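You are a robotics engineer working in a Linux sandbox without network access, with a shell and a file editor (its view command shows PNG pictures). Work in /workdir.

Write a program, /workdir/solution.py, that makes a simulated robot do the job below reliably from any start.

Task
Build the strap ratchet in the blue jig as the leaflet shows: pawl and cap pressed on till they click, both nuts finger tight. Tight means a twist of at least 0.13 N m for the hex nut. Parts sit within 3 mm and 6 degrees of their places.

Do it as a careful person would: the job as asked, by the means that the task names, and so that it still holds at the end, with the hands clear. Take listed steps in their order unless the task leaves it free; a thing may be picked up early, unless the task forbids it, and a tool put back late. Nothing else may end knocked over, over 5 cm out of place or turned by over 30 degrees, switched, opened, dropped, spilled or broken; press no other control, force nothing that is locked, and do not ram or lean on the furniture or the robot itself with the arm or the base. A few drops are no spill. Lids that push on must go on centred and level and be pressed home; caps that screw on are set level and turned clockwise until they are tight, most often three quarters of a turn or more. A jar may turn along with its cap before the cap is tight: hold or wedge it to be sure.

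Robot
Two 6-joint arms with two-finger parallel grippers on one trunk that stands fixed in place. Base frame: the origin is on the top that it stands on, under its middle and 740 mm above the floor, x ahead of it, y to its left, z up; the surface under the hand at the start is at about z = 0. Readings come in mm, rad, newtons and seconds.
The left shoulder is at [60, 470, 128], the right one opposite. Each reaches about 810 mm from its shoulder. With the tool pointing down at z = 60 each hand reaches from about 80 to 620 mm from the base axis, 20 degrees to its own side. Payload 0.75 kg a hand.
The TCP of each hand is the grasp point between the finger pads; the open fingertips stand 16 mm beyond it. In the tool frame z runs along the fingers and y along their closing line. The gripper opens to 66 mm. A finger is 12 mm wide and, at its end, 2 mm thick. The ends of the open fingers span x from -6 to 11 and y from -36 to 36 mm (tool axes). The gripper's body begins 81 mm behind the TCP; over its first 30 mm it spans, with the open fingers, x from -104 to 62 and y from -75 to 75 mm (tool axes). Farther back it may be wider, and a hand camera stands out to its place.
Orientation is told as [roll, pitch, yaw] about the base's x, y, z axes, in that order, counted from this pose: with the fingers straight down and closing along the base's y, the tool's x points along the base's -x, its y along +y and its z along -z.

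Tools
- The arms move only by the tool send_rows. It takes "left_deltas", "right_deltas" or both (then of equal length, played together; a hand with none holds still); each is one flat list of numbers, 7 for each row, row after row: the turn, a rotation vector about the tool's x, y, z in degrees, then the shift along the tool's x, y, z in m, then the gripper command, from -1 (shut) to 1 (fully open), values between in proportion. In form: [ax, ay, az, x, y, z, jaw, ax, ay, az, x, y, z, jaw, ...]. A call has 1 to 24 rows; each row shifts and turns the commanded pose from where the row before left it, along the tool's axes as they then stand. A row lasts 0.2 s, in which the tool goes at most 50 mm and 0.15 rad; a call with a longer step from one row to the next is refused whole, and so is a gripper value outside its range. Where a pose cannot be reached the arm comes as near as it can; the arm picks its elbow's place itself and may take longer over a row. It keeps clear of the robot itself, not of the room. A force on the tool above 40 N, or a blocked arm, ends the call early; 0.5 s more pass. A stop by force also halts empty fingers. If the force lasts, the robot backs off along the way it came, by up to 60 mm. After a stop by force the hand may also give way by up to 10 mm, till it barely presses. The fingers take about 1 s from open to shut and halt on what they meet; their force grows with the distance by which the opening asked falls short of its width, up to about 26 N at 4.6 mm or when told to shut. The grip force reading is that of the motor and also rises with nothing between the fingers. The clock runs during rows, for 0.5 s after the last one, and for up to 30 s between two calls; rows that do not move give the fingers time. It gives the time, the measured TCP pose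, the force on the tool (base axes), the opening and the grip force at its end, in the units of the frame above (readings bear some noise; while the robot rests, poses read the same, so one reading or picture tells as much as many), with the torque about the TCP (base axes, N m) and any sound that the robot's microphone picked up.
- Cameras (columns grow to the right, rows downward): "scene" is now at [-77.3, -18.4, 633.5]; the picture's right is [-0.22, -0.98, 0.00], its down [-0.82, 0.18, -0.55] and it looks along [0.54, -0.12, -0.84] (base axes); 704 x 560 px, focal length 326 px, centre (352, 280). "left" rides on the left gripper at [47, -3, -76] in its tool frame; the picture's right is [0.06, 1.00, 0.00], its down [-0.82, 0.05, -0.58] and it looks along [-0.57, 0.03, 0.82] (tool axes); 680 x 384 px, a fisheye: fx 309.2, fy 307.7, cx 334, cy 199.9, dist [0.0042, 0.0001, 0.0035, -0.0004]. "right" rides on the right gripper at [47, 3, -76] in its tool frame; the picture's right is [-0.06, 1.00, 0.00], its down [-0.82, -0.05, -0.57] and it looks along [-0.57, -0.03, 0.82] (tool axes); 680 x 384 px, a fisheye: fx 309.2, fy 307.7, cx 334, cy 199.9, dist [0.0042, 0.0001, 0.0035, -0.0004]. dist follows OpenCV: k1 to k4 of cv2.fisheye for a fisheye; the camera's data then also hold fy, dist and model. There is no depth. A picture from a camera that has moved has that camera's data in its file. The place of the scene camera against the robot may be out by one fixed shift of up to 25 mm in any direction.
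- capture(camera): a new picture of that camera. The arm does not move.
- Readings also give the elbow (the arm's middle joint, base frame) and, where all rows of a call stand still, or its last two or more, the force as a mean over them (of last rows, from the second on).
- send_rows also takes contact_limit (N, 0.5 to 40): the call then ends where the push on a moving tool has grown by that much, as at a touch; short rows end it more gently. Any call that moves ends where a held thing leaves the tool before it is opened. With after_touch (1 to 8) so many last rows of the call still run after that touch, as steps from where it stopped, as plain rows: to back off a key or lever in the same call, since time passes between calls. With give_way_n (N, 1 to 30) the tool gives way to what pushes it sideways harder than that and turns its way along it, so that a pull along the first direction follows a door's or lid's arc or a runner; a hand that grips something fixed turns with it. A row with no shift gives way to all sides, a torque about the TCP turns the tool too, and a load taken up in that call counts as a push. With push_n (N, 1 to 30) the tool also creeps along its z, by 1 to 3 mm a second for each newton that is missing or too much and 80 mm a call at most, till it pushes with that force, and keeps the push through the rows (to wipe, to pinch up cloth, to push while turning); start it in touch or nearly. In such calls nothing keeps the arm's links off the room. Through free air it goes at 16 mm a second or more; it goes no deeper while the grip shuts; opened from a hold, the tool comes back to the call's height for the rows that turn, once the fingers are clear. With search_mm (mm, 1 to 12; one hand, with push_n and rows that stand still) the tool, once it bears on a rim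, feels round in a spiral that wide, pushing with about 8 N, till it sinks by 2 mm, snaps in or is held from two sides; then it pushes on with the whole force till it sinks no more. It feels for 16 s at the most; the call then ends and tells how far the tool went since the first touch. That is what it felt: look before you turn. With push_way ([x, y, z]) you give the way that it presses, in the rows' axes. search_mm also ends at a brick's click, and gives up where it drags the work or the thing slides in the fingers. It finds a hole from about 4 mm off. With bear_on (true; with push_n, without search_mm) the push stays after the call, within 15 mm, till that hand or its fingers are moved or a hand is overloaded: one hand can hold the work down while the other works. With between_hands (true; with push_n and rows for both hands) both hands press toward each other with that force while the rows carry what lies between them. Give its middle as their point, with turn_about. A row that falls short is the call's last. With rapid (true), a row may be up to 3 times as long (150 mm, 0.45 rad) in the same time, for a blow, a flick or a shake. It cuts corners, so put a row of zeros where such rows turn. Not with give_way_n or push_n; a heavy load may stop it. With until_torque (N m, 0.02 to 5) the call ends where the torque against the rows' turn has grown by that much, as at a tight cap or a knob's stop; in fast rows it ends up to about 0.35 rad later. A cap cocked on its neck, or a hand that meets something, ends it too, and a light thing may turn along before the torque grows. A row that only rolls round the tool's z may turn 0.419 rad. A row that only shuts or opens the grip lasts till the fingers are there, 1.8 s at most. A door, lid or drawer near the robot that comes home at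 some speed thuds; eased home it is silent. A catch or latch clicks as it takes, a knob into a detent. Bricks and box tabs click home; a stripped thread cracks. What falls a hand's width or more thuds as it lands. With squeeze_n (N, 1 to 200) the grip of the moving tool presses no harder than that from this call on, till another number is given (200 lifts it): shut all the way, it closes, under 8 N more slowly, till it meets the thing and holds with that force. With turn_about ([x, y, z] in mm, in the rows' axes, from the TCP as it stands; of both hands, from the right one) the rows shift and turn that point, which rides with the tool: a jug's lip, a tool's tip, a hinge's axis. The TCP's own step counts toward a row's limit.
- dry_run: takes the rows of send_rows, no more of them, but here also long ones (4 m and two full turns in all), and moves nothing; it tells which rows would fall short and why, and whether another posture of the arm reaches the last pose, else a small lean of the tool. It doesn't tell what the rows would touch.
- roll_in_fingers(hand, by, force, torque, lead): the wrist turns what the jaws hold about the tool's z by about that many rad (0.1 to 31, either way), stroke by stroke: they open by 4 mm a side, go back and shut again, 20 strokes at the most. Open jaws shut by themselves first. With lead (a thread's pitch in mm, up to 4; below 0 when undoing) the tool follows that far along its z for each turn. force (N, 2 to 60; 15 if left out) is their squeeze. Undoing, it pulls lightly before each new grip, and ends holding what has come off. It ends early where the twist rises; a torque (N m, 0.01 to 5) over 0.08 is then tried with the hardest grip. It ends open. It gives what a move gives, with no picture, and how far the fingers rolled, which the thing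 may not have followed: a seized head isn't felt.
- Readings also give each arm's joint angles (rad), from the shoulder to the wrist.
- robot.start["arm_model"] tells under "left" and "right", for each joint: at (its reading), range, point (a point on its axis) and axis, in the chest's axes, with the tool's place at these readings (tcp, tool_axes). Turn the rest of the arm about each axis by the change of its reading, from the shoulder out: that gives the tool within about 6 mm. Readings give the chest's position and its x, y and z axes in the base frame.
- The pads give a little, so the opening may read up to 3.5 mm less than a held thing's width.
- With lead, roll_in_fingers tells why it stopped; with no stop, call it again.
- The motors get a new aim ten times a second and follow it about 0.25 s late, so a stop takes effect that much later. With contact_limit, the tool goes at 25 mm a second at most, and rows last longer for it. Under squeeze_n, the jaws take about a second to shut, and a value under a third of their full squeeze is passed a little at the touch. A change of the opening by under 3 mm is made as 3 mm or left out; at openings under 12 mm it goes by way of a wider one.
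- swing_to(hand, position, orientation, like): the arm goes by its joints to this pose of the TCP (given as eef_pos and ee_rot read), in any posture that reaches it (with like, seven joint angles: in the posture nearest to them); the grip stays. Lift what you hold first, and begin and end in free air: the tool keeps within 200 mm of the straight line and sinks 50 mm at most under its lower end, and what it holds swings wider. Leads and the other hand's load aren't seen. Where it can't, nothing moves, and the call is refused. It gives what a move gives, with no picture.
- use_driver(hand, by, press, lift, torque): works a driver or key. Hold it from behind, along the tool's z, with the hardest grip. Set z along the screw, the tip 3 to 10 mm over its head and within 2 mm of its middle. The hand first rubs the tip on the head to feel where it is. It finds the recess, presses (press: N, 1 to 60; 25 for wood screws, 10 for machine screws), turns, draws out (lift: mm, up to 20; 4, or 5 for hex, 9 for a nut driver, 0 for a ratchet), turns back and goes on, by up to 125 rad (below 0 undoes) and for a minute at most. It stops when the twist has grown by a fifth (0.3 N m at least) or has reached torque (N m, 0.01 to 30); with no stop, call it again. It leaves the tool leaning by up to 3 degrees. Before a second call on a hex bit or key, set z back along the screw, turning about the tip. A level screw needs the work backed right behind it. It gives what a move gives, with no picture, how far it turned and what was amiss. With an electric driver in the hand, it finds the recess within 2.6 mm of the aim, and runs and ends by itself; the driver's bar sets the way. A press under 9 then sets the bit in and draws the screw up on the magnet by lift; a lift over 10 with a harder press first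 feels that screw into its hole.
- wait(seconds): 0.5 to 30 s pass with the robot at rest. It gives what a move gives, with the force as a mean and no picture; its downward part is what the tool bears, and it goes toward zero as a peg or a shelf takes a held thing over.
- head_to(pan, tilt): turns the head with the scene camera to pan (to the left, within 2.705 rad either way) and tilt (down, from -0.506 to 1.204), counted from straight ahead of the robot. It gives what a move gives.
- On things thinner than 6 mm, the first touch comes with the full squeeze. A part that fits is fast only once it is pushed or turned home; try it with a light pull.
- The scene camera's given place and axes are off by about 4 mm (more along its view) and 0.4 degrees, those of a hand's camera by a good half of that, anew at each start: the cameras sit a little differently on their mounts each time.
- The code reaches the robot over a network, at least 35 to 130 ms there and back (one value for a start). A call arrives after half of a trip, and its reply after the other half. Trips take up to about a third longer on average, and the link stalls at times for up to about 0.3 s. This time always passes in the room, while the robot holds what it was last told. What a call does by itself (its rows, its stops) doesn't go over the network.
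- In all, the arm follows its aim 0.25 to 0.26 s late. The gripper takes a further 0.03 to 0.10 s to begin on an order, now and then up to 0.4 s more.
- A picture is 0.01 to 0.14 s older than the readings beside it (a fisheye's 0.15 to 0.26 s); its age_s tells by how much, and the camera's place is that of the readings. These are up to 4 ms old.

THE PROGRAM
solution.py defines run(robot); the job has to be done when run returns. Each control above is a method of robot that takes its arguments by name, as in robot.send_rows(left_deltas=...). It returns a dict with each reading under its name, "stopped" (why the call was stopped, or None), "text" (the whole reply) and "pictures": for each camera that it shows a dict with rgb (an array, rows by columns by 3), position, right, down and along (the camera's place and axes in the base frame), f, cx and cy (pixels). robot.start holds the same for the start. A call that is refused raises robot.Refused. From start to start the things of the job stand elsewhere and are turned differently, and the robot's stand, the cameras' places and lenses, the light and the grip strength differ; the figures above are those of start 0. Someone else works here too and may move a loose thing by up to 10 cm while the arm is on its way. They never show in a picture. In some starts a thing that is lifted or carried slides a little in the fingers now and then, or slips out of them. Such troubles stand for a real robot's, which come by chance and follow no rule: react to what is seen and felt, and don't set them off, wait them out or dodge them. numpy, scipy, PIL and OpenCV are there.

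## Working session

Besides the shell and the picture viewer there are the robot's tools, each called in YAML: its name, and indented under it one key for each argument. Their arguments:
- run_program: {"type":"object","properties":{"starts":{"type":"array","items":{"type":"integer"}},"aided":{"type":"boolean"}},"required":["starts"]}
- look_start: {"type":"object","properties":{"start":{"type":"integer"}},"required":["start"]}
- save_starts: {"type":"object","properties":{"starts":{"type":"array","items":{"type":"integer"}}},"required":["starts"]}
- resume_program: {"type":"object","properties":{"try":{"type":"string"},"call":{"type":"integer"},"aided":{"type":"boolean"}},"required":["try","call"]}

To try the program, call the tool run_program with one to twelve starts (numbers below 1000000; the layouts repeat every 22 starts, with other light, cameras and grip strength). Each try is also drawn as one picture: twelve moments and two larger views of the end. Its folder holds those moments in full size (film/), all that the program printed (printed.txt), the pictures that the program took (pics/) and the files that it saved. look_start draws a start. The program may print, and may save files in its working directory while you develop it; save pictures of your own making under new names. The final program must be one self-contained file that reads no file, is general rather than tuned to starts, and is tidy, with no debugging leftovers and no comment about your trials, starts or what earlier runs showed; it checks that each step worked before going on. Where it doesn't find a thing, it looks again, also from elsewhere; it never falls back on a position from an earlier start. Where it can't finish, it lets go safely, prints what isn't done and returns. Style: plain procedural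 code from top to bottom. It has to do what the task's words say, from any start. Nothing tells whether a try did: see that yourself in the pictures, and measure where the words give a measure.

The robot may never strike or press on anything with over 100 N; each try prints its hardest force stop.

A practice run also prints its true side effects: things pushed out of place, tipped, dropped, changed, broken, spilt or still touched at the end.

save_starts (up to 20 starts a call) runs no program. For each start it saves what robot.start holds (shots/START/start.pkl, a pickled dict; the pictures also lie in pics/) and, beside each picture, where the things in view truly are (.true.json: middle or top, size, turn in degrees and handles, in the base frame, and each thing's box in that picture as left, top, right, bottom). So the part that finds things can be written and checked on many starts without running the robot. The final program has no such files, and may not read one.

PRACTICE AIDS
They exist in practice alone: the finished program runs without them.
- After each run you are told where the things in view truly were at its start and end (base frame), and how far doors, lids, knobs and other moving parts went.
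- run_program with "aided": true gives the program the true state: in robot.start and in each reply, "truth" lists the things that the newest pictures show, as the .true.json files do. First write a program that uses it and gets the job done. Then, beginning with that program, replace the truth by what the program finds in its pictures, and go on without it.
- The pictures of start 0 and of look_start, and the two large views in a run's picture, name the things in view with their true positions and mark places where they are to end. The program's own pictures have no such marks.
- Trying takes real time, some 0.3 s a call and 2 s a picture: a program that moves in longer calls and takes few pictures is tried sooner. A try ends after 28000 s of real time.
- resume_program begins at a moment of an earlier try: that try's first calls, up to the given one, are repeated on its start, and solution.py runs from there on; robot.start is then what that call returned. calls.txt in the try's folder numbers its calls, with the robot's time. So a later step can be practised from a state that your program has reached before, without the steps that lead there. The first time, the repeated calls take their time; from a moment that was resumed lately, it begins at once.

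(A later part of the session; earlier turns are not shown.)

```bash
cd /workdir && cat src/a_geom.py src/b_parts.py src/c_arm.py
```

```text
import time
from itertools import product
from types import SimpleNamespace

import cv2
import numpy as np
from scipy.optimize import least_squares
from scipy.spatial import ConvexHull
from scipy.spatial.transform import Rotation

# Lengths are in mm and angles in rad. A pose is a 4 x 4 matrix.

X, Y, Z = np.eye(3)
ANY_TURN = np.arange(24) * np.pi / 12
HALF_TURNS = (0, np.pi)


# ---------------------------------------------------------------- poses

def pose(position=(0, 0, 0), turn=(0, 0, 0)):
    """The pose with this position and this rotation (vector or matrix)."""
    T = np.eye(4)
    turn = np.asarray(turn, float)
    T[:3, :3] = turn if turn.ndim == 2 else cv2.Rodrigues(turn)[0]
    T[:3, 3] = position
    return T


def inv(T):
    return pose(-T[:3, :3].T @ T[:3, 3], T[:3, :3].T)


def apply(T, points):
    return np.asarray(points, float) @ T[:3, :3].T + T[:3, 3]


def turn_of(T):
    return Rotation.from_matrix(T[:3, :3]).as_rotvec()


def six(T):
    """Shift and rotation vector of a pose."""
    return np.r_[T[:3, 3], turn_of(T)]


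def yaw_of(T):
    return np.arctan2(T[1, 0] - T[0, 1], T[0, 0] + T[1, 1])


def wrap(angle, period=2 * np.pi):
    return (angle + period / 2) % period - period / 2


def size(v):
    return np.linalg.norm(v, axis=-1)


def unit(v):
    return v / (size(v)[..., None] + 1e-12)


def moved(T, shift):
    return pose(shift) @ T


def about(point, turn):
    """The motion that turns things round this point."""
    return pose(point, turn) @ pose(-point)


def flat(x, y, z, yaw):
    """A level pose."""
    return pose((x, y, z), yaw * Z)


def levelled(T):
    return flat(*T[:3, 3], yaw_of(T))


def tilt_of(T):
    return np.arccos(np.clip(T[2, 2], -1, 1))


def spread(shift, turn):
    """A covariance from the standard deviations of a shift and of a turn."""
    return np.diag(np.r_[shift * np.ones(3), turn * np.ones(3)] ** 2)


def restate(covariance, T):
    """A covariance in the axes of a frame that stands at T, told in the axes in which T is given."""
    R = T[:3, :3]
    carry = np.block([[R, np.cross(T[:3, 3], R.T).T], [np.zeros((3, 3)), R]])
    return carry @ covariance @ carry.T


# ---------------------------------------------------------------- shapes

def circle(r, x=0.0, y=0.0, n=32):
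    a = np.arange(n) * 2 * np.pi / n
    return np.c_[x + r * np.cos(a), y + r * np.sin(a)]


def box(x0, x1, y0, y1):
    return np.array([[x0, y0], [x1, y0], [x1, y1], [x0, y1]], float)


def link(r0, r1, length):
    """The outline round two circles on the x axis."""
    a = np.arccos((r0 - r1) / length)
    big, small = np.linspace(a, 2 * np.pi - a, 21), np.linspace(-a, a, 17)
    return np.r_[np.c_[r0 * np.cos(big), r0 * np.sin(big)],
                 np.c_[length + r1 * np.cos(small), r1 * np.sin(small)]]


def segment(r, gap, side):
    """What is left of a disc on one side of a slot along x."""
    a = np.arcsin(gap / 2 / r)
    a = np.linspace(a, np.pi - a, 13)
    return side * np.c_[r * np.cos(a), r * np.sin(a)]


def level(outline, z):
    return np.c_[outline, np.full(len(outline), float(z))]


def hull(points, shrink=0.2):
    """The bounding planes of the convex hull, drawn in a little."""
    planes = np.unique(ConvexHull(points).equations.round(4), axis=0)
    planes[:, -1] += shrink
    return planes


def line(a, b, faces=(0, 0, 0, 0, 0, 0)):
    """Samples of an edge: point, step along it and, where it shows only as an outline, its two faces' normals."""
    n = max(1, int(size(b - a) / 2 + 0.37))
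    points = a + (np.arange(n)[:, None] + 0.5) / n * (b - a)
    return np.c_[points, np.tile(np.r_[(b - a) / n, faces], (n, 1))]


def loop(points):
    return np.vstack([line(a, b) for a, b in zip(points, np.roll(points, -1, 0))])


def prism(outline, z0, z1, holes=(), top=None, ends=(0, 1)):
    """An upright solid. top: its upper outline, where that differs; ends: which of its rims show as edges."""
    rims = level(outline, z0), level(outline if top is None else top, z1)
    edges = [loop(rims[i]) for i in ends]
    normals = unit(np.cross(np.roll(rims[0], -1, 0) - rims[0], rims[1] - rims[0]))
    for a, b, m, n in zip(*rims, normals, np.roll(normals, 1, 0)):
        edges.append(line(a, b, np.r_[m, n] * (m @ n > 0.85)))
    edges += [loop(level(hole, (z0, z1)[i])) for hole in holes for i in ends]
    corners = np.vstack(rims)
    holes = [np.insert(hull(hole, -0.2), 2, 0, axis=1) for hole in holes]
    return dict(corners=corners, planes=hull(corners), holes=holes, edges=np.vstack(edges))


def block(corners):
    """A convex solid that only hides what lies behind it."""
    corners = np.array(corners, float)
    return dict(corners=corners, planes=hull(corners), holes=[], edges=np.zeros((0, 12)))


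def rod(r, z0, z1, x=0.0, y=0.0, chamfer=0.0):
    """The solids of a round pin with a chamfered tip."""
    if not chamfer:
        return [prism(circle(r, x, y), z0, z1)]
    return [prism(circle(r, x, y), z0, z1 - chamfer),
            prism(circle(r, x, y), z1 - chamfer, z1, top=circle(r - chamfer, x, y), ends=(1,))]


def shape(solids, marks=()):
    """A part: its solids, and its edges together with those of flat marks on it."""
    corners = np.vstack([solid["corners"] for solid in solids])
    return dict(solids=solids, edges=np.vstack([solid["edges"] for solid in solids] + [loop(m) for m in marks]),
                corners=corners, middle=(corners.min(0) + corners.max(0)) / 2)


def joined(things):
    """One shape from several things, pairs of shape and pose."""
    solids, edges = [], []
    for part, T in things:
        solids += [dict(solid, corners=apply(T, solid["corners"]), planes=solid["planes"] @ inv(T),
                        holes=[hole @ inv(T) for hole in solid["holes"]]) for solid in part["solids"]]
        ways = part["edges"][:, 3:].reshape(-1, 3, 3) @ T[:3, :3].T
        edges.append(np.c_[apply(T, part["edges"][:, :3]), ways.reshape(-1, 9)])
    return dict(solids=solids, edges=np.vstack(edges), corners=np.vstack([solid["corners"] for solid in solids]))


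def hidden(points, eye, things):
    """Which of the points the things, pairs of shape and pose, hide from the eye."""
    result = np.zeros(len(points), bool)
    for part, T in things:
        start = apply(inv(T), eye)
        rays = apply(inv(T), points) - start
        ways = unit(rays)
        for solid in part["solids"]:
            middle = (solid["corners"].min(0) + solid["corners"].max(0)) / 2
            near = size(np.cross(ways, middle - start)) < size(solid["corners"] - middle).max()
            near = np.flatnonzero(near & ~result)
            if not len(near):
                continue
            planes = solid["planes"]
            rate = rays[near] @ planes[:, :3].T + 1e-12
            t = -(planes[:, :3] @ start + planes[:, 3]) / rate
            enter = np.where(rate < 0, t, 0).max(1).clip(0)
            leave = np.where(rate > 0, t, 1).min(1).clip(None, 1)
            hit = enter < leave
            for hole in solid["holes"]:
                a, b = (((start + k[:, None] * rays[near]) @ hole[:, :3].T + hole[:, 3]).max(1) < 0
                        for k in (enter, leave))
                hit &= ~(a & b)
            result[near[hit]] = True
    return result


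# ---------------------------------------------------------------- pictures

def camera_pose(picture):
    axes = np.array([picture["right"], picture["down"], picture["along"]], float).T
    return pose(picture["position"], Rotation.from_matrix(axes).as_matrix())


def pixels(picture, points):
    """Where points, given in the camera's axes, lie in the picture."""
    if picture.get("model") == "fisheye":
        r = np.hypot(points[..., 0], points[..., 1]) + 1e-9
        a, k = np.arctan2(r, points[..., 2]), picture["dist"]
        scale = a * (1 + a * a * (k[0] + a * a * (k[1] + a * a * (k[2] + a * a * k[3])))) / r
    else:
        scale = 1 / np.maximum(points[..., 2], 1e-3)
    focal = [picture["f"], picture.get("fy", picture["f"])]
    return points[..., :2] * scale[..., None] * focal + [picture["cx"], picture["cy"]]


def sample(image, uv):
    """The image's values at these places; nothing outside it."""
    places = uv.reshape(-1, 2).astype(np.float32)
    count = len(places)
    places = np.r_[places, np.zeros((-count % 1024 or 1024, 2), np.float32)].reshape(-1, 1024, 2)
    values = cv2.remap(image, places, None, cv2.INTER_LINEAR)
    return values.reshape(-1, *image.shape[2:])[:count].reshape(uv.shape[:-1] + image.shape[2:])


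def in_picture(picture, uv, margin=4):
    height, width = picture["rgb"].shape[:2]
    inside = (uv > margin).all(-1) & (uv[..., 0] < width - 1 - margin) & (uv[..., 1] < height - 1 - margin)
    if picture.get("model") == "fisheye":
        inside &= size(uv - [picture["cx"], picture["cy"]]) < 322
    return inside


def prepare(picture):
    """Adds the picture's brightness and colour as three planes, scaled by its overall brightness."""
    rgb = cv2.GaussianBlur(picture["rgb"].astype(np.float32), (0, 0), 0.5)
    red, green, blue = np.moveaxis(rgb / (np.median(rgb) + 10), -1, 0)
    tones = np.dstack([(red + green + blue) / 3, 1.2 * (red - green), 1.2 * (green - blue)])
    return dict(picture, tones=tones.astype(np.float32))


def visible_edges(picture, part, T, others):
    """Points and tangents, in the part's axes, of the edges that show when it stands at T before the camera."""
    edges = part["edges"]
    sight = apply(inv(T), np.zeros(3)) - edges[:, :3]
    edges = edges[(sight * edges[:, 6:9]).sum(1) * (sight * edges[:, 9:12]).sum(1) <= 0]
    points = apply(T, edges[:, :3])
    keep = in_picture(picture, pixels(picture, points)) & (points[:, 2] > 10)
    keep &= size(np.cross(unit(points), unit(edges[:, 3:6]) @ T[:3, :3].T)) > 0.25
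    edges, points = edges[keep], points[keep]
    edges = edges[~hidden(points, np.zeros(3), [(part, T)] + list(others))]
    return edges[:, :3], edges[:, 3:6]


def project_edges(picture, T, points, tangents):
    """The edge samples' places in the picture, their normals there and their weights by length."""
    uv = pixels(picture, apply(T, points))
    along = pixels(picture, apply(T, points + 0.1 * tangents)) - uv
    return uv, unit(along)[:, ::-1] * [1, -1], np.minimum(size(along) * 10 / 3.5, 1.2)


def edge_steps(picture, uv, normals, reach, keep=3):
    """Offsets along each normal, in pixels, and strengths of the strongest changes in the picture."""
    offsets = np.arange(-reach - 1, reach + 1.01, 0.5)
    across = uv[:, None] + offsets[:, None] * normals[:, None]
    along = (normals[:, ::-1] * [1, -1])[:, None]
    profile = sum(sample(picture["tones"], across + k * along) for k in (-1.5, -0.5, 0.5, 1.5)) / 4
    change = size(profile[:, 3:] - profile[:, :-3])
    before, here, after = change[:, :-2], change[:, 1:-1], change[:, 2:]
    light = (profile[:, 4:-1, 0] + profile[:, 1:-4, 0]) / 2 + 0.3
    peaks = np.where((here > before) & (here >= after), here / light, 0)
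    places = offsets[1:-4] + 0.75 + 0.25 * (after - before) / np.maximum(2 * here - before - after, 1e-6)
    best = np.argsort(-peaks, 1)[:, :keep]
    return np.take_along_axis(places, best, 1), np.take_along_axis(peaks, best, 1)


def edge_weight(strength):
    return np.clip((strength - 0.03) / 0.12, 0, 1) * np.clip(strength / 0.4, 0.3, 1) ** 0.5


def edge_rates(picture, T, points, normals):
    """How far each sample moves along its normal for a small shift and turn of the part in its own axes."""
    base = pixels(picture, apply(T, points))
    rates = np.stack([((pixels(picture, apply(T, points + 0.1 * axis)) - base) * normals).sum(1) / 0.1
                      for axis in (X, Y, Z)], 1)
    return np.c_[rates, np.cross(points, rates)]


def refine(picture, part, T, others, expected, doubt, reaches=(5, 3, 2)):
    """Fits the part's edges to the picture, from T. expected, doubt: the pose known beforehand and its
    covariance in the part's axes. Returns the pose, its covariance and the share of edges that were found."""
    firm = np.linalg.inv(doubt)
    total, found = firm, 0.0
    for reach in reaches:
        points, tangents = visible_edges(picture, part, T, others)
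        if len(points) < 8:
            return T, doubt, 0.0
        uv, normals, lengths = project_edges(picture, T, points, tangents)
        places, strengths = edge_steps(picture, uv, normals, reach)
        rates, weights = edge_rates(picture, T, points, normals), edge_weight(strengths)
        off, step = six(inv(expected) @ T), np.zeros(6)
        for width in np.geomspace(0.6 * reach, max(0.2 * reach, 0.5), 6):
            miss = places - (rates @ step)[:, None]
            odds = weights * np.exp(-0.5 * (miss / width) ** 2)
            odds *= odds / (odds.sum(1, keepdims=True) + 0.05) * lengths[:, None] / width ** 2 * 0.4
            total = firm + rates.T @ (odds.sum(1)[:, None] * rates)
            step += np.linalg.solve(total, rates.T @ (odds * miss).sum(1) - firm @ (off + step))
        T = T @ pose(step[:3], step[3:])
        found = ((np.abs(miss) < 1.0) & (strengths > 0.06)).any(1) @ lengths / lengths.sum()
    return T, np.linalg.inv(total), found


# ---------------------------------------------------------------- the parts
# A part's origin is under its bore. The jig's origin is on the table under its socket, with x toward the handle end.

def jig_shape():
    solids = [prism(box(-135, 149.5, -39.7, 39.7), 0, 9.5),
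              prism(circle(21), 9.5, 14.3, ends=(0,)),
              prism(circle(21), 14.3, 23.5, holes=[circle(15.35)], ends=(1,)),
              prism(box(-115.8, -84.9, -24.8, 24.8), 9.5, 32.2),
              prism(box(99.5, 129.9, -24.8, 24.8), 9.5, 24)]
    for side in (1, -1):
        solids += rod(2.8, 32.2, 39.4, -100, side * 19.2, 2) + rod(2.8, 24, 31.2, 115, side * 19.2, 2)
        solids += [prism(circle(4.8, x, side * 31), 9.5, 11.7, ends=(1,)) for x in (-125, 140)]
    return shape(solids, [level(circle(15.35), 14.3), level(box(-77.2, -26.9, -38.1, -25.8), 10.5),
                          level(box(34.8, 84.9, -38.1, -25.8), 10.5)])


def spool_shape():
    solids = [prism(circle(15.05), 0, 9.8)]
    for side in (1, -1):
        half = segment(11.1, 5, side)
        solids += [prism(half, 9.8, 94.7, ends=(0,)), prism(half, 94.7, 98, top=segment(9.55, 8.3, side), ends=(1,))]
    return shape(solids)


def wheel_shape():
    a = np.arange(14)[:, None] * np.pi / 7 + [0, 0.022, 0.23]
    teeth = np.c_[np.cos(a.ravel()), np.sin(a.ravel())] * np.tile([24.95, 21.1, 23.45], 14)[:, None]
    return shape([prism(teeth, 0, 4, holes=[segment(11.4, 3.3, side) for side in (1, -1)])])


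def stud(x, top):
    """A stud with its threaded, chamfered end."""
    return [prism(circle(5.9, x), 4, top - 17.5), prism(circle(5.8, x), top - 17.5, top - 1.6, ends=()),
            prism(circle(5.8, x), top - 1.6, top, top=circle(4.95, x), ends=(1,))]


JIG = jig_shape()
HANDLE_OUTLINE, FRAME_OUTLINE = link(20.1, 15.1, 115), link(21.05, 15.05, 100)
SHAPES = {
    "spool": spool_shape(),
< truncated lines 371-389 >
...9, 21, -60) + rod(15, 9, 21, 40)
              + rod(4.5, 9, 27, -70, 80) + rod(4.5, 9, 27, 70, 80))
REST = shape([prism(box(-90, 90, -150, 150), 0, 8)] + [prism(box(x - 5, x + 5, -148, 148), 8, 21) for x in (-50, 51)])
POLE = shape(rod(50, 0, 22) + rod(28, 22, 700))
ARM_BASE = shape(rod(108, 0, 15) + rod(70, 15, 170))


# ---------------------------------------------------------------- the gripper, in the tool's axes

def finger_shape(side):
    blade = [(9.6, -0.5, 16.5), (-1.8, -0.5, 16.5), (9.6, 2.5, 16.5), (-1.8, 2.5, 16.5),
             (21, 3, -45), (21, 29, -45), (-19.5, 3, -45), (-19.5, 29, -45)]
    root = [(x, y, z) for x, z in ((-19.5, -45), (21, -36), (28, -44), (28, -55), (15, -81), (-35, -81))
            for y in (4, 30)]
    return shape([block(np.array(corners) * [1, side, 1]) for corners in (blade, root)])


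def fingertips_shape(opening):
    outline = np.array([(13.15, 9.75, -5), (9.08, 0, 15.8), (-1.27, 0, 15.8), (-8.5, 1.5, -10)]) + opening / 2 * Y
    edges = [line(a, b) for tip in (outline, outline * [1, -1, 1]) for a, b in zip(tip, tip[1:])]
    return dict(solids=[], edges=np.vstack(edges), corners=outline)


FINGERS = {side: finger_shape(side) for side in (1, -1)}
BODY = shape([block(list(product(x, y, z))) for x, y, z in (((-45, 62), (-75, 75), (-81, -120)),
                                                            ((-104, -45), (-35, 35), (-90, -140)),
                                                            ((34, 60), (-16, 16), (-66, -81)),
                                                            ((-40, 40), (-40, 40), (-120, -240)))])


def fingers(T, opening):
    """The two fingers, as pairs of shape and pose, of a tool at T."""
    return [(FINGERS[side], T @ pose(side * opening / 2 * Y)) for side in (1, -1)]


def skin(part, step):
    """Points all over a shape, about `step` apart."""
    points = []
    for solid in part["solids"]:
        for a, b, c in solid["corners"][ConvexHull(solid["corners"]).simplices]:
            k = np.linspace(0, 1, int(2 * max(size(a - b), size(a - c)) / step) + 2)
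            points += [a + u * (b - a) + v * (c - a) for u in k for v in k if u + v < 1.001]
    points = np.array(points)
    return points[np.unique((points / step * 1.4).round(), axis=0, return_index=True)[1]]


FINGER_SKIN, BODY_SKIN = skin(FINGERS[1], 6), skin(BODY, 16)


def gripper_points(opening):
    finger = FINGER_SKIN + opening / 2 * Y
    return np.vstack([finger, finger * [1, -1, 1], BODY_SKIN])


def clearance(points, things, enough=30.0):
    """How far the points stay from the things, pairs of shape and pose, up to `enough`."""
    for part, T in things:
        local = apply(inv(T), points)
        local = local[((local > part["corners"].min(0) - enough) & (local < part["corners"].max(0) + enough)).all(1)]
        for solid in part["solids"] if len(local) else ():
            near = ((local > solid["corners"].min(0) - enough) & (local < solid["corners"].max(0) + enough)).all(1)
            if near.any():
                enough = min(enough, (local[near] @ solid["planes"][:, :3].T + solid["planes"][:, 3]).max(1).min())
    return enough


# ---------------------------------------------------------------- the arms
# The joints' zero points are off by some degrees. `told` poses are as the robot reads and takes them; all other poses
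# are corrected by the offsets that calibrate() finds.

UPPER_ARM, FOREARM, HAND = 305.94, 299.9, 199.7
DOWN = np.diag([-1.0, 1, -1])
OPEN = 66.0
# How far ahead each joint has to be asked when it turns forward and back. Shoulder and elbow sag and have much play,
# so the tool comes to its place only where both turn forward at the end.
AHEAD_ON, AHEAD_BACK = np.array([[0, -3, -3, 0, 0, 0], [0, -36, -20, 0, 0, 0]]) / 1000

robot = None
arms = {}
cell = SimpleNamespace(sounds="")


class Trouble(Exception):
    """A step did not go as it should."""


def forward(arm, q):
    """The tool's pose at these joint angles."""
    return (pose(arm.shoulder, q[0] * Z) @ pose(turn=q[1] * Y) @ pose(UPPER_ARM * Z, q[2] * Y)
            @ pose(FOREARM * Z, q[3] * Z) @ pose(turn=q[4] * Y) @ pose(HAND * Z, q[5] * Z))


def joints(arm, T):
    """The joint angles, elbow up, for a pose of the tool or for each of many."""
    wrist = T[..., :3, 3] - HAND * T[..., :3, 2] - arm.shoulder
    waist, slope = np.arctan2(wrist[..., 1], wrist[..., 0]), np.arctan2(size(wrist[..., :2]), wrist[..., 2])
    far = size(wrist)
    upper = slope - np.arccos(np.minimum((UPPER_ARM ** 2 + far ** 2 - FOREARM ** 2) / (2 * UPPER_ARM * far), 1))
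    fore = slope + np.arccos(np.minimum((FOREARM ** 2 + far ** 2 - UPPER_ARM ** 2) / (2 * FOREARM * far), 1))
    R = Rotation.from_euler("yz", np.c_[np.ravel(fore), np.ravel(waist)]).inv().as_matrix()
    R = R.reshape(T[..., :3, :3].shape) @ T[..., :3, :3]
    return np.array([waist, upper, fore - upper, np.arctan2(R[..., 1, 2], R[..., 0, 2]),
                     np.arccos(np.clip(R[..., 2, 2], -1, 1)), np.arctan2(R[..., 2, 1], -R[..., 2, 0])])


def strain(arm, T):
    """How ill a pose, or each of many, suits the arm: infinite where it is out of reach."""
    _, shoulder, elbow, twist, wrist, roll = np.abs(joints(arm, T))
    fits = (shoulder < 1.36) & (elbow > 0.3) & (elbow < 2.8) & (twist < 1.5) & (abs(wrist - 1.2) < 0.9) & (roll < 2.9)
    cost = 3 * (1.2 - elbow).clip(0) ** 2 + 3 * (elbow - 2.3).clip(0) + (roll - 2.4).clip(0)
    return np.where(fits, cost + 0.5 * twist ** 2 + 0.03 * roll ** 2, np.inf)


def told_pose(reply, hand):
    return pose(reply[hand + "_eef_pos"], Rotation.from_euler("xyz", reply[hand + "_ee_rot"]).as_matrix() @ DOWN)


def tool(arm):
    """Where the tool is."""
    return forward(arm, joints(arm, arm.told) + arm.offsets)


def goal(arm):
    """Where the tool is asked to be."""
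    return forward(arm, joints(arm, arm.aim) + arm.offsets)


def set_up(start):
    for hand in ("left", "right"):
        told = told_pose(start, hand)
        shoulder = start["chest position"] + np.array(start["arm_model"][hand]["point"][1], float)
        mount = inv(told) @ camera_pose(start["pictures"][hand])
        arms[hand] = SimpleNamespace(hand=hand, side=np.sign(shoulder[1]), shoulder=shoulder, told=told, aim=told,
                                     offsets=np.zeros(6), told_mount=mount, mount=mount, jaw=OPEN,
                                     opening=start[hand + "_width"], held=None, grasp=None)
        take_in(robot.swing_to(hand=hand, position=start[hand + "_eef_pos"], orientation=start[hand + "_ee_rot"]))
    cell.furniture = [(POLE, np.eye(4))] + [(ARM_BASE, pose(arm.shoulder * [1, 1, 0])) for arm in arms.values()]
    cell.assembly, cell.built, cell.loose, cell.stands, cell.sightings = JIG, [], [], [], []


def take_in(reply, arm=None):
    """Notes the readings of a reply. Returns whether the arm's move was cut short."""
    for each in arms.values():
        each.told, each.opening = told_pose(reply, each.hand), reply[each.hand + "_width"]
        each.force = np.array(reply[each.hand + "_force"], float)
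    cell.reply = reply
    cell.sounds += reply.get("heard") or ""
    short = bool(reply["stopped"]) or any("out of reach" in key for key in reply)
    if short and arm:
        arm.aim = arm.told
    return short


def rows_for(arm, start, aims):
    rows = []
    for a, b in zip([start] + aims, aims):
        step = six(inv(a) @ b)
        rows += [*np.degrees(step[3:]), *step[:3] / 1000, 2 * arm.jaw / OPEN - 1]
    return {arm.hand + "_deltas": [float(value) for value in rows]}


def send(arm, path, rest=2, **options):
    """Leads the tool through these poses, one to a row, and lets it come to rest. Returns whether it got there."""
    aims = [forward(arm, joints(arm, T) - arm.offsets) for T in path + path[-1:] * rest]
    while aims:
        reply = robot.send_rows(**rows_for(arm, arm.aim, aims[:24]), **options)
        arm.aim, aims = aims[:24][-1], aims[24:]
        short = take_in(reply, arm)
        if arm.held and (arm.opening < GRASPS[arm.held.name][2] - 6 or "left the tool" in (reply["stopped"] or "")):
            name, arm.held, cell.spot = arm.held.name, None, tool(arm)[:3, 3]
            raise Trouble(f"the {name} slipped out of the fingers")
        if short:
            return False
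    return True


def straight(a, b, step=30.0):
    """Poses along the straight line from a to b."""
    turn = turn_of(inv(a) @ b)
    n = int(max(size(b[:3, 3] - a[:3, 3]) / step, size(turn) / 0.12)) + 1
    return [moved(a @ pose(turn=turn * k / n), (b[:3, 3] - a[:3, 3]) * k / n) for k in range(1, n + 1)]


def thinned(path, step):
    """The poses, one to a row, that follow a path."""
    steps = [six(inv(p) @ q) for p, q in zip(path, path[1:])]
    effort = np.cumsum([0] + [max(size(s[:3]) / step, size(s[3:]) / 0.12) + 1e-6 for s in steps])
    poses = []
    for k in np.interp(np.linspace(0, effort[-1], int(effort[-1]) + 2)[1:], effort, np.arange(len(path))):
        i = min(int(k), len(steps) - 1)
        poses.append(path[i] @ pose(steps[i][:3] * (k - i), steps[i][3:] * (k - i)))
    return poses


def move(arm, T, step=30.0, **options):
    return send(arm, straight(goal(arm), T, step), **options)


def shift(arm, by, step=30.0, **options):
    return move(arm, moved(goal(arm), by), step, **options)


def follow(arm, path, rest=2):
    """Leads the tool along the path from where it is. Each joint is asked to run ahead by as much as it trails."""
    qs, aims = np.array([joints(arm, T) for T in [tool(arm)] + path]), [goal(arm)]
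    turns = np.diff(qs, axis=0)
    for q, turn in zip(qs, np.vstack([turns[:1], turns])):
        back = AHEAD_BACK * [1, size((forward(arm, q)[:3, 3] - arm.shoulder)[:2]) / 500, 1, 1, 1, 1]
        aims += straight(aims[-1], forward(arm, q + np.where(turn > 0, AHEAD_ON, back)), 46)
    if not send(arm, aims[1:], rest):
        raise Trouble(f"the {arm.hand} arm was stopped on its way")


def set_jaw(arm, opening, **options):
    arm.jaw = float(np.clip(opening, 0, OPEN))
    send(arm, [goal(arm)], **options)


def raised(arm, T, height):
    """The pose above T at this height, swung and drawn in so far that the shoulder turns forward on the way down."""
    up = max(height - T[2, 3], 0)
    shoulder, inward = joints(arm, T)[1] - 0.0007 * min(up, 50), unit((arm.shoulder - T[:3, 3]) * [1, 1, 0])
    T, share = moved(T, up * Z), np.clip(up / 40 - 1.5, 0, 1)
    while joints(arm, T)[2] < 0.25 or joints(arm, T)[1] > shoulder + 1e-6:
        T = moved(about(T[:3, 3], 0.002 * (1 - 0.7 * share) * np.cross(Z, inward)) @ T, share * inward)
    return T


def descent(arm, T, height):
    """The poses, one to a row, down from this height to T, slowing down at the end."""
    return [raised(arm, T, T[2, 3] + up) for up in [*np.arange(height - T[2, 3], 40, -18), 30, 18, 9, 3, 0]]


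def come_to(arm, T):
    """Comes down to T, from a little above it."""
    path = descent(arm, T, tool(arm)[2, 3])
    follow(arm, straight(tool(arm), path[0], 12) + path[1:])


def rise(arm, by):
    now = tool(arm)
    follow(arm, thinned([raised(arm, now, now[2, 3] + z) for z in np.linspace(0, by, 12)], 12))


def route(arm, a, b, height, tuck):
    """The poses up from a, across at this height by an even turn of the joints, and down to b. With tuck the hand is
    drawn in toward the shoulder by that share on the way."""
    up, down = [raised(arm, a, z) for z in np.linspace(a[2, 3], max(height, a[2, 3]), 12)], descent(arm, b, height)
    ends, across = [np.r_[joints(arm, T), T[2, 3]] for T in (up[-1], down[0])], []
    for k in np.linspace(0, 1, 40):
        *q, z = ends[0] + (ends[1] - ends[0]) * k
        T = forward(arm, q)
        inward = (arm.shoulder - T[:3, 3]) * [1, 1, 0] * tuck * min(1, 6 * k, 6 - 6 * k)
        across.append(raised(arm, moved(T, (z - T[2, 3]) * Z + inward), 0))
    return thinned([a] + up, 25) + thinned(across, 36) + down[1:]


def leeway(arm, path, enough=25.0):
    """How far the hand and what it holds stay from the furniture at each pose of a path."""
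    points = gripper_points(arm.jaw)
    if arm.held:
        points = np.r_[points, apply(arm.grasp, arm.held.shape["corners"])]
    return np.array([clearance(apply(T, points), cell.furniture, enough) for T in path])


def travel(arm, T, height=170.0):
    """Goes up, across with the hand and what it holds above this height, and down to T, round the furniture."""
    if arm.held:
        height = max(height, 135 + max(U[2, 3] - apply(U @ arm.grasp, arm.held.shape["corners"])[:, 2].min()
                                       for U in (tool(arm), T)))
    if size((T - tool(arm))[:2, 3]) < 20 and size(turn_of(inv(T) @ tool(arm))) < 0.15:
        return follow(arm, straight(tool(arm), T, 14))
    routes, enough = [], leeway(arm, [tool(arm), T]).min() - 2
    for more, tuck in ((0, 0), (0, 0.15), (60, 0), (0, 0.3), (60, 0.3), (140, 0)):
        path = route(arm, tool(arm), T, height + more, tuck)
        routes.append((leeway(arm, path).min(), path))
        if routes[-1][0] >= enough:
            break
    gap, path = max(routes, key=lambda found: found[0])
    if len(routes) > 1: say("   route", len(routes), "gap %.0f of %.0f" % (gap, enough))  #D
    if gap < min(enough, 3):
        raise Trouble(f"the {arm.hand} arm finds no free way")
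    follow(arm, path)


def park(arm):
    turn = Rotation.from_euler("z", arm.side * 0.45).as_matrix() @ DOWN
    travel(arm, pose(arm.shoulder * [1, 1, 0] + (230, arm.side * 110, 260), turn))


def use(arm):
    """Gets the other arm out of this one's way."""
    for other in arms.values():
        if other is not arm and tool(other)[1, 3] * other.side < 560:
            park(other)


def steer(arm, T, point):
    """One small move of the tool's `point` toward where it lies at T: sideways by the wrist, down by the shoulder."""
    now = tool(arm)
    q, asked, to, used = joints(arm, now), joints(arm, goal(arm)), apply(T, point), [1, 3, 4, 5]

    def miss(turns):
        U = forward(arm, q + turns)
        return np.r_[to - apply(U, point), turn_of(T @ inv(U))[2]]

    need = np.zeros(6)
    rates = np.array([miss(need) - miss(1e-4 * e) for e in np.eye(6)[used]]).T * 1e4
    need[used] = np.linalg.solve(rates, miss(need))
    if need[1] < 0.001:
        need[1], need[3:] = 0, np.linalg.solve(rates[[0, 1, 3], 1:], miss(0)[[0, 1, 3]])
    else:
        need[1] += max(q[1] - asked[1] - 0.008, 0)
    return move(arm, forward(arm, asked + need), 8)


def wiggle(arm, radius):
    """Leads the fingertips round in a small circle, by the wrist."""
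    start, angles = goal(arm), np.arange(14) * np.pi / 4
    turns = radius / HAND * np.minimum(angles / 2 + 0.5, 1)[:, None] * np.c_[np.cos(angles), np.sin(angles), 0 * angles]
    send(arm, [start @ about(-HAND * Z, turn) for turn in turns] + [start])


def lag(arm):
    """How far the tool stays above where it is asked to be: a measure of how hard it bears on something."""
    return tool(arm)[2, 3] - goal(arm)[2, 3]
```

```bash
cd /workdir && cat src/b_parts.py | sed -n 36,70p; cat src/d_look.py
```

```text
            prism(circle(5.8, x), top - 1.6, top, top=circle(4.95, x), ends=(1,))]


JIG = jig_shape()
HANDLE_OUTLINE, FRAME_OUTLINE = link(20.1, 15.1, 115), link(21.05, 15.05, 100)
SHAPES = {
    "spool": spool_shape(),
    "lower handle arm": shape([prism(HANDLE_OUTLINE, 0, 4, holes=[circle(11.45)]),
                               prism(box(26.1, 61.3, -9, 9), 4, 7.4)] + stud(115, 93)),
    "wheel": wheel_shape(),
    "lower frame plate": shape([prism(FRAME_OUTLINE, 0, 4, holes=[circle(11.45)]),
                                prism(box(22, 25.8, -16.9, 16.9), 4, 57.8)] + stud(100, 76)),
    "grip": shape([prism(circle(13.9), 0, 70, holes=[circle(6.2)])]),
    "sleeve": shape([prism(circle(9.45), 0, 54, holes=[circle(6.3)])]),
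    "upper frame plate": shape([prism(FRAME_OUTLINE, 0, 4, holes=[circle(11.45), circle(6.45, 100)])]
                               + rod(3, 4, 14, 55, -4, 1.3)),
    "upper handle arm": shape([prism(HANDLE_OUTLINE, 0, 4, holes=[circle(11.45), circle(6.45, 115)])]),
    "cap": shape([prism(circle(15.35), 0, 11.1),
                  prism(circle(15.35), 11.1, 13, top=circle(6), ends=())]),
    "pawl": shape([prism(circle(8.9), 0, 12.9, holes=[circle(3.1)]),
                   prism(np.array([[0.7, -7.3], [30, -13.9], [28.2, -7.5], [5.2, 5.7]]), 0, 3.8)]),
    "nut": shape([prism(circle(11, n=6), 0, 12, holes=[circle(6)])]),
}

LEAFLET = shape([block([(x, y, z) for x in (-210, 210) for y, z in ((-97, 0), (37, 265), (97, 0))])])
BOARD = shape([prism(box(-105, 105, -125, 125), 0, 9)] + rod(15, 9, 21, -60) + rod(15, 9, 21, 40)
              + rod(4.5, 9, 27, -70, 80) + rod(4.5, 9, 27, 70, 80))
REST = shape([prism(box(-90, 90, -150, 150), 0, 8)] + [prism(box(x - 5, x + 5, -148, 148), 8, 21) for x in (-50, 51)])
POLE = shape(rod(50, 0, 22) + rod(28, 22, 700))
ARM_BASE = shape(rod(108, 0, 15) + rod(70, 15, 170))


# ---------------------------------------------------------------- the gripper, in the tool's axes

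def finger_shape(side):


# ---------------------------------------------------------------- measuring

def look(arm):
    """A new picture of the hand's camera, with the camera's pose and the fingers that hide a part of it."""
    time.sleep(0.15)
    picture = prepare(robot.capture(camera=arm.hand)["pictures"][arm.hand])
    return dict(picture, hand=arm.hand, joints=joints(arm, arm.told), eye=tool(arm) @ arm.mount,
                cover=fingers(inv(arm.mount), arm.opening))


def before_camera(picture, things):
    return picture["cover"] + [(part, inv(picture["eye"]) @ T) for part, T in things]


def measure(picture, part, T, doubt, others=(), reaches=(5, 3, 2), start=None):
    """Fits a part that is expected at T. Returns its pose, the covariance and the share of its edges found."""
    view = inv(picture["eye"])
    fit, covariance, found = refine(picture, part, view @ (T if start is None else start),
                                    before_camera(picture, others), view @ T, doubt, reaches)
    return picture["eye"] @ fit, covariance, found


def gradients(picture):
    """The products of the picture's slopes, from which the contrast across any direction follows."""
    if "slopes" not in picture:
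        soft = cv2.GaussianBlur(picture["tones"], (0, 0), 1.2)
        gx, gy = (cv2.Sobel(soft, cv2.CV_32F, *order) / 8 for order in ((1, 0), (0, 1)))
        picture["slopes"] = np.dstack([(gx * gx).sum(2), 2 * (gx * gy).sum(2), (gy * gy).sum(2)])
    return picture["slopes"]


def search(picture, part, guesses, reach, others=()):
    """Slides each guess over the picture by up to `reach` pixels. Returns scores and poses, the best first."""
    steps = np.arange(-reach, reach + 1, 2.0)
    slides = np.array(list(product(steps, steps)))
    cover, results = before_camera(picture, others), []
    for guess in guesses:
        T = inv(picture["eye"]) @ guess
        points, tangents = visible_edges(picture, part, T, cover)
        if len(points) < 8:
            continue
        some = np.linspace(0, len(points) - 1, min(len(points), 130 if reach else 900)).astype(int)
        uv, n, lengths = project_edges(picture, T, points[some], tangents[some])
        slopes = sample(gradients(picture), uv + slides[:, None])
        contrast = np.sqrt(np.einsum("ijk,jk->ij", slopes, np.c_[n[:, 0] ** 2, n.prod(1), n[:, 1] ** 2]).clip(0))
        scores = contrast / (contrast + 0.03) @ lengths / lengths.sum()
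        middle = apply(T, points.mean(0))
        ways = np.cross(unit(middle), [X, Y])
        rates = pixels(picture, middle + np.cross(ways, middle) * 1e-3) - pixels(picture, middle)
        turn = np.linalg.solve(rates.T * 1e3, slides[scores.argmax()]) @ ways
        results.append((scores.max(), picture["eye"] @ pose(turn=turn) @ T))
    return sorted(results, key=lambda result: -result[0])


def nearer(picture, T, middle, factor):
    """The pose with its point `middle` at another distance from the camera."""
    return moved(T, (apply(T, middle) - picture["eye"][:3, 3]) * (factor - 1))


# ---------------------------------------------------------------- calibration

def overview():
    """Finds the blue jig and the leaflet's page with the scene camera, to within some centimetres."""
    for pan, tilt in ((0, 1.0), (0.3, 0.9), (-0.3, 0.9)):
        robot.head_to(pan=pan, tilt=tilt)
        time.sleep(0.2)
        picture = prepare(robot.capture(camera="scene")["pictures"]["scene"])
        keep("scene", dict(picture, eye=camera_pose(picture)))  #D
        cell.jig = cell.jig_guess = jig_in_scene(picture)
        if cell.jig is not None:
            cell.furniture.append((LEAFLET, leaflet_in_scene(picture)))
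            return
    raise Trouble("the jig is not in sight")


def scene_values(picture, image, points):
    return sample(image, pixels(picture, apply(inv(camera_pose(picture)), points)))


def jig_in_scene(picture):
    grid = np.stack(np.meshgrid(np.arange(100, 560, 2.0), np.arange(-400, 400, 2.0), 12.0), -1)[:, :, 0]
    red, green, blue = np.moveaxis(scene_values(picture, picture["rgb"], grid).astype(float), -1, 0)
    count, labels = cv2.connectedComponents(((blue > 1.2 * red) & (blue > 1.05 * green)).astype(np.uint8))
    for k in range(1, count):
        middle, sides, angle = cv2.minAreaRect(grid[labels == k][:, :2].astype(np.float32))
        if 240 < max(sides) < 330 and 55 < min(sides) < 130:
            yaw = wrap(np.radians(angle + 90 * (sides[1] > sides[0])) + np.pi / 2, np.pi) - np.pi / 2
            return flat(*middle, 0, yaw) @ pose(-7 * X)
    return None


def leaflet_in_scene(picture):
    """The pose at which the page is white inside its border and not outside of it."""
    tones = cv2.GaussianBlur(picture["tones"], (0, 0), 1.5)
    paper = (tones[..., 0] - 2.5 * np.abs(tones[..., 1])).clip(0.3, 1.2)
    inner, outer = (loop(np.array([(-210, -97, 0), (210, -97, 0), (210, 37, 265), (-210, 37, 265)])
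                         + k * np.array([(1, 0.45, 0.9), (-1, 0.45, 0.9), (-1, -0.45, -0.9), (1, -0.45, -0.9)]))[::9, :3]
                    for k in (7, -7))
    places = np.array(list(product(range(420, 800, 6), range(-400, 400, 6), [0])))
    best = (-np.inf, None)
    for yaw in np.radians(np.arange(-114, -65, 3)):
        inside, outside = (scene_values(picture, paper, places[:, None] + apply(flat(0, 0, 0, yaw), points)).mean(1)
                           for points in (inner, outer))
        k = np.argmax(inside - outside)
        best = max(best, ((inside - outside)[k], flat(*places[k], yaw)), key=lambda result: result[0])
    return best[1]


def viewpoint(arm, point, yaw, distance, lean=0.0, aside=0.0, slant=0.3):
    """A tool pose from which the camera sees the point at this distance, `slant` rad off the tool's axis, swung
    toward the shoulder as far as the arm and the furniture ask; None if there is none."""
    R = Rotation.from_euler("xyz", (aside, -lean, yaw)).as_matrix() @ DOWN
    wish = pose(point - R @ (arm.mount[:3, 3] + distance * np.array([-np.sin(slant), 0, np.cos(slant)])), R)
    for swing in np.arange(0, 0.8, 0.1):
        T = raised(arm, about(point, swing * np.cross(unit((point - arm.shoulder) * [1, 1, 0]), Z)) @ wish, 150)
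        if strain(arm, T) < np.inf and leeway(arm, [T], 40)[0] > 30:
            return T
    return None


def bearing(arm, point):
    return np.arctan2(*(point - arm.shoulder)[1::-1])


def find_mount(arm, pictures):
    """Finds the camera's place on the gripper from the open fingertips."""
    tips, told, results = fingertips_shape(arm.opening), inv(arm.told_mount), []
    for picture in pictures:
        picture = dict(picture, eye=np.eye(4), cover=[])
        guess = search(picture, tips, [moved(told, k * Z) for k in (-6, -3, 0, 3, 6)], 22)[0][1]
        guess = pose(guess[:3, 3], told[:3, :3])
        fit, _, found = measure(picture, tips, told, spread(3.5, 0.003), reaches=(6, 4, 2), start=guess)
        results.append((found, six(inv(told) @ fit)))
    fit = np.median([fit for found, fit in results if found >= np.median([r[0] for r in results])], 0)
    arm.tip_mount = arm.mount = inv(told @ pose(fit[:3], fit[3:]))


def fit_arms():
    """Fits the joints' offsets, the cameras' mounts and the jig's pose to all the sightings of the jig."""
    doubts = np.r_[25, 25, 3, 0.1, np.tile([0.015] * 3 + [0.04] * 3 + [0.5] * 3 + [0.003] * 3, 2)]

    def unpack(u):
        v = u * doubts
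        cell.jig = flat(*(cell.jig_guess[:3, 3] + v[:3]), yaw_of(cell.jig_guess) + v[3])
        for arm, w in zip(arms.values(), v[4:].reshape(2, 12)):
            arm.offsets, arm.mount = w[:6], getattr(arm, "tip_mount", arm.told_mount) @ pose(w[6:9], w[9:])

    def misses(u):
        unpack(u)
        return np.concatenate([u] + [
            weight @ six(inv(forward(arms[hand], q + arms[hand].offsets) @ arms[hand].mount @ seen) @ cell.jig)
            for hand, q, seen, weight in cell.sightings])

    unpack(least_squares(misses, np.zeros(len(doubts)), loss="soft_l1", f_scale=2, ftol=1e-4).x)


def sight_jig(arm, picture, sure):
    """Adds the jig's pose in this picture to the sightings."""
    turns, factors = ((0,), (1,)) if sure else (np.arange(-3, 4) * 0.03, (0.93, 0.965, 1, 1.035, 1.07))
    fits = []
    for way in (0,) if cell.sightings else HALF_TURNS:
        guesses = [nearer(picture, cell.jig @ about(7 * X, (a + way) * Z), 15 * Z, k) for a in turns for k in factors]
        fits += [measure(picture, JIG, T, spread(20, 0.15), reaches=(7, 5, 3, 2))
                 for _, T in search(picture, JIG, guesses, 30 if sure else 64)[:3]]
    T, covariance, found = max(fits, key=lambda fit: fit[2], default=(None, None, 0))
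    say("sight", arm.hand, np.array([fit[2] for fit in fits])); keep("sight", picture)  #D
    if found > 0.6:
        if T[:3, 0] @ cell.jig_guess[:3, 0] < 0:
            cell.jig_guess = cell.jig_guess @ about(7 * X, np.pi * Z)
        weight = np.linalg.cholesky(np.linalg.inv(covariance + spread(0.5, 0.003))).T
        cell.sightings.append((arm.hand, joints(arm, arm.told), inv(picture["eye"]) @ T, weight))
        fit_arms()
    return found > 0.6


def calibrate(arm):
    """Looks at the jig from several sides to learn the arm's offsets."""
    pictures, seen = [], 0
    for yaw, lean, aside, distance in ((0, 0, 0, 290), (0.9, 0.2, 0, 240), (0.3, -0.15, 0.3, 220), (-0.9, 0.2, 0, 240),
                                       (-0.3, 0.5, -0.3, 220), (0, 0.1, 0, 200)):
        middle = apply(cell.jig, (7, 0, 15))
        T = viewpoint(arm, middle, bearing(arm, middle) / 2 + yaw, distance, lean, aside)
        if T is not None:
            travel(arm, T)
            pictures.append(look(arm))
            seen += sight_jig(arm, pictures[-1], seen > 1)
    if seen < 3:
        raise Trouble(f"the {arm.hand} camera does not find the jig")
    find_mount(arm, pictures)
    fit_arms()
    return pictures
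```

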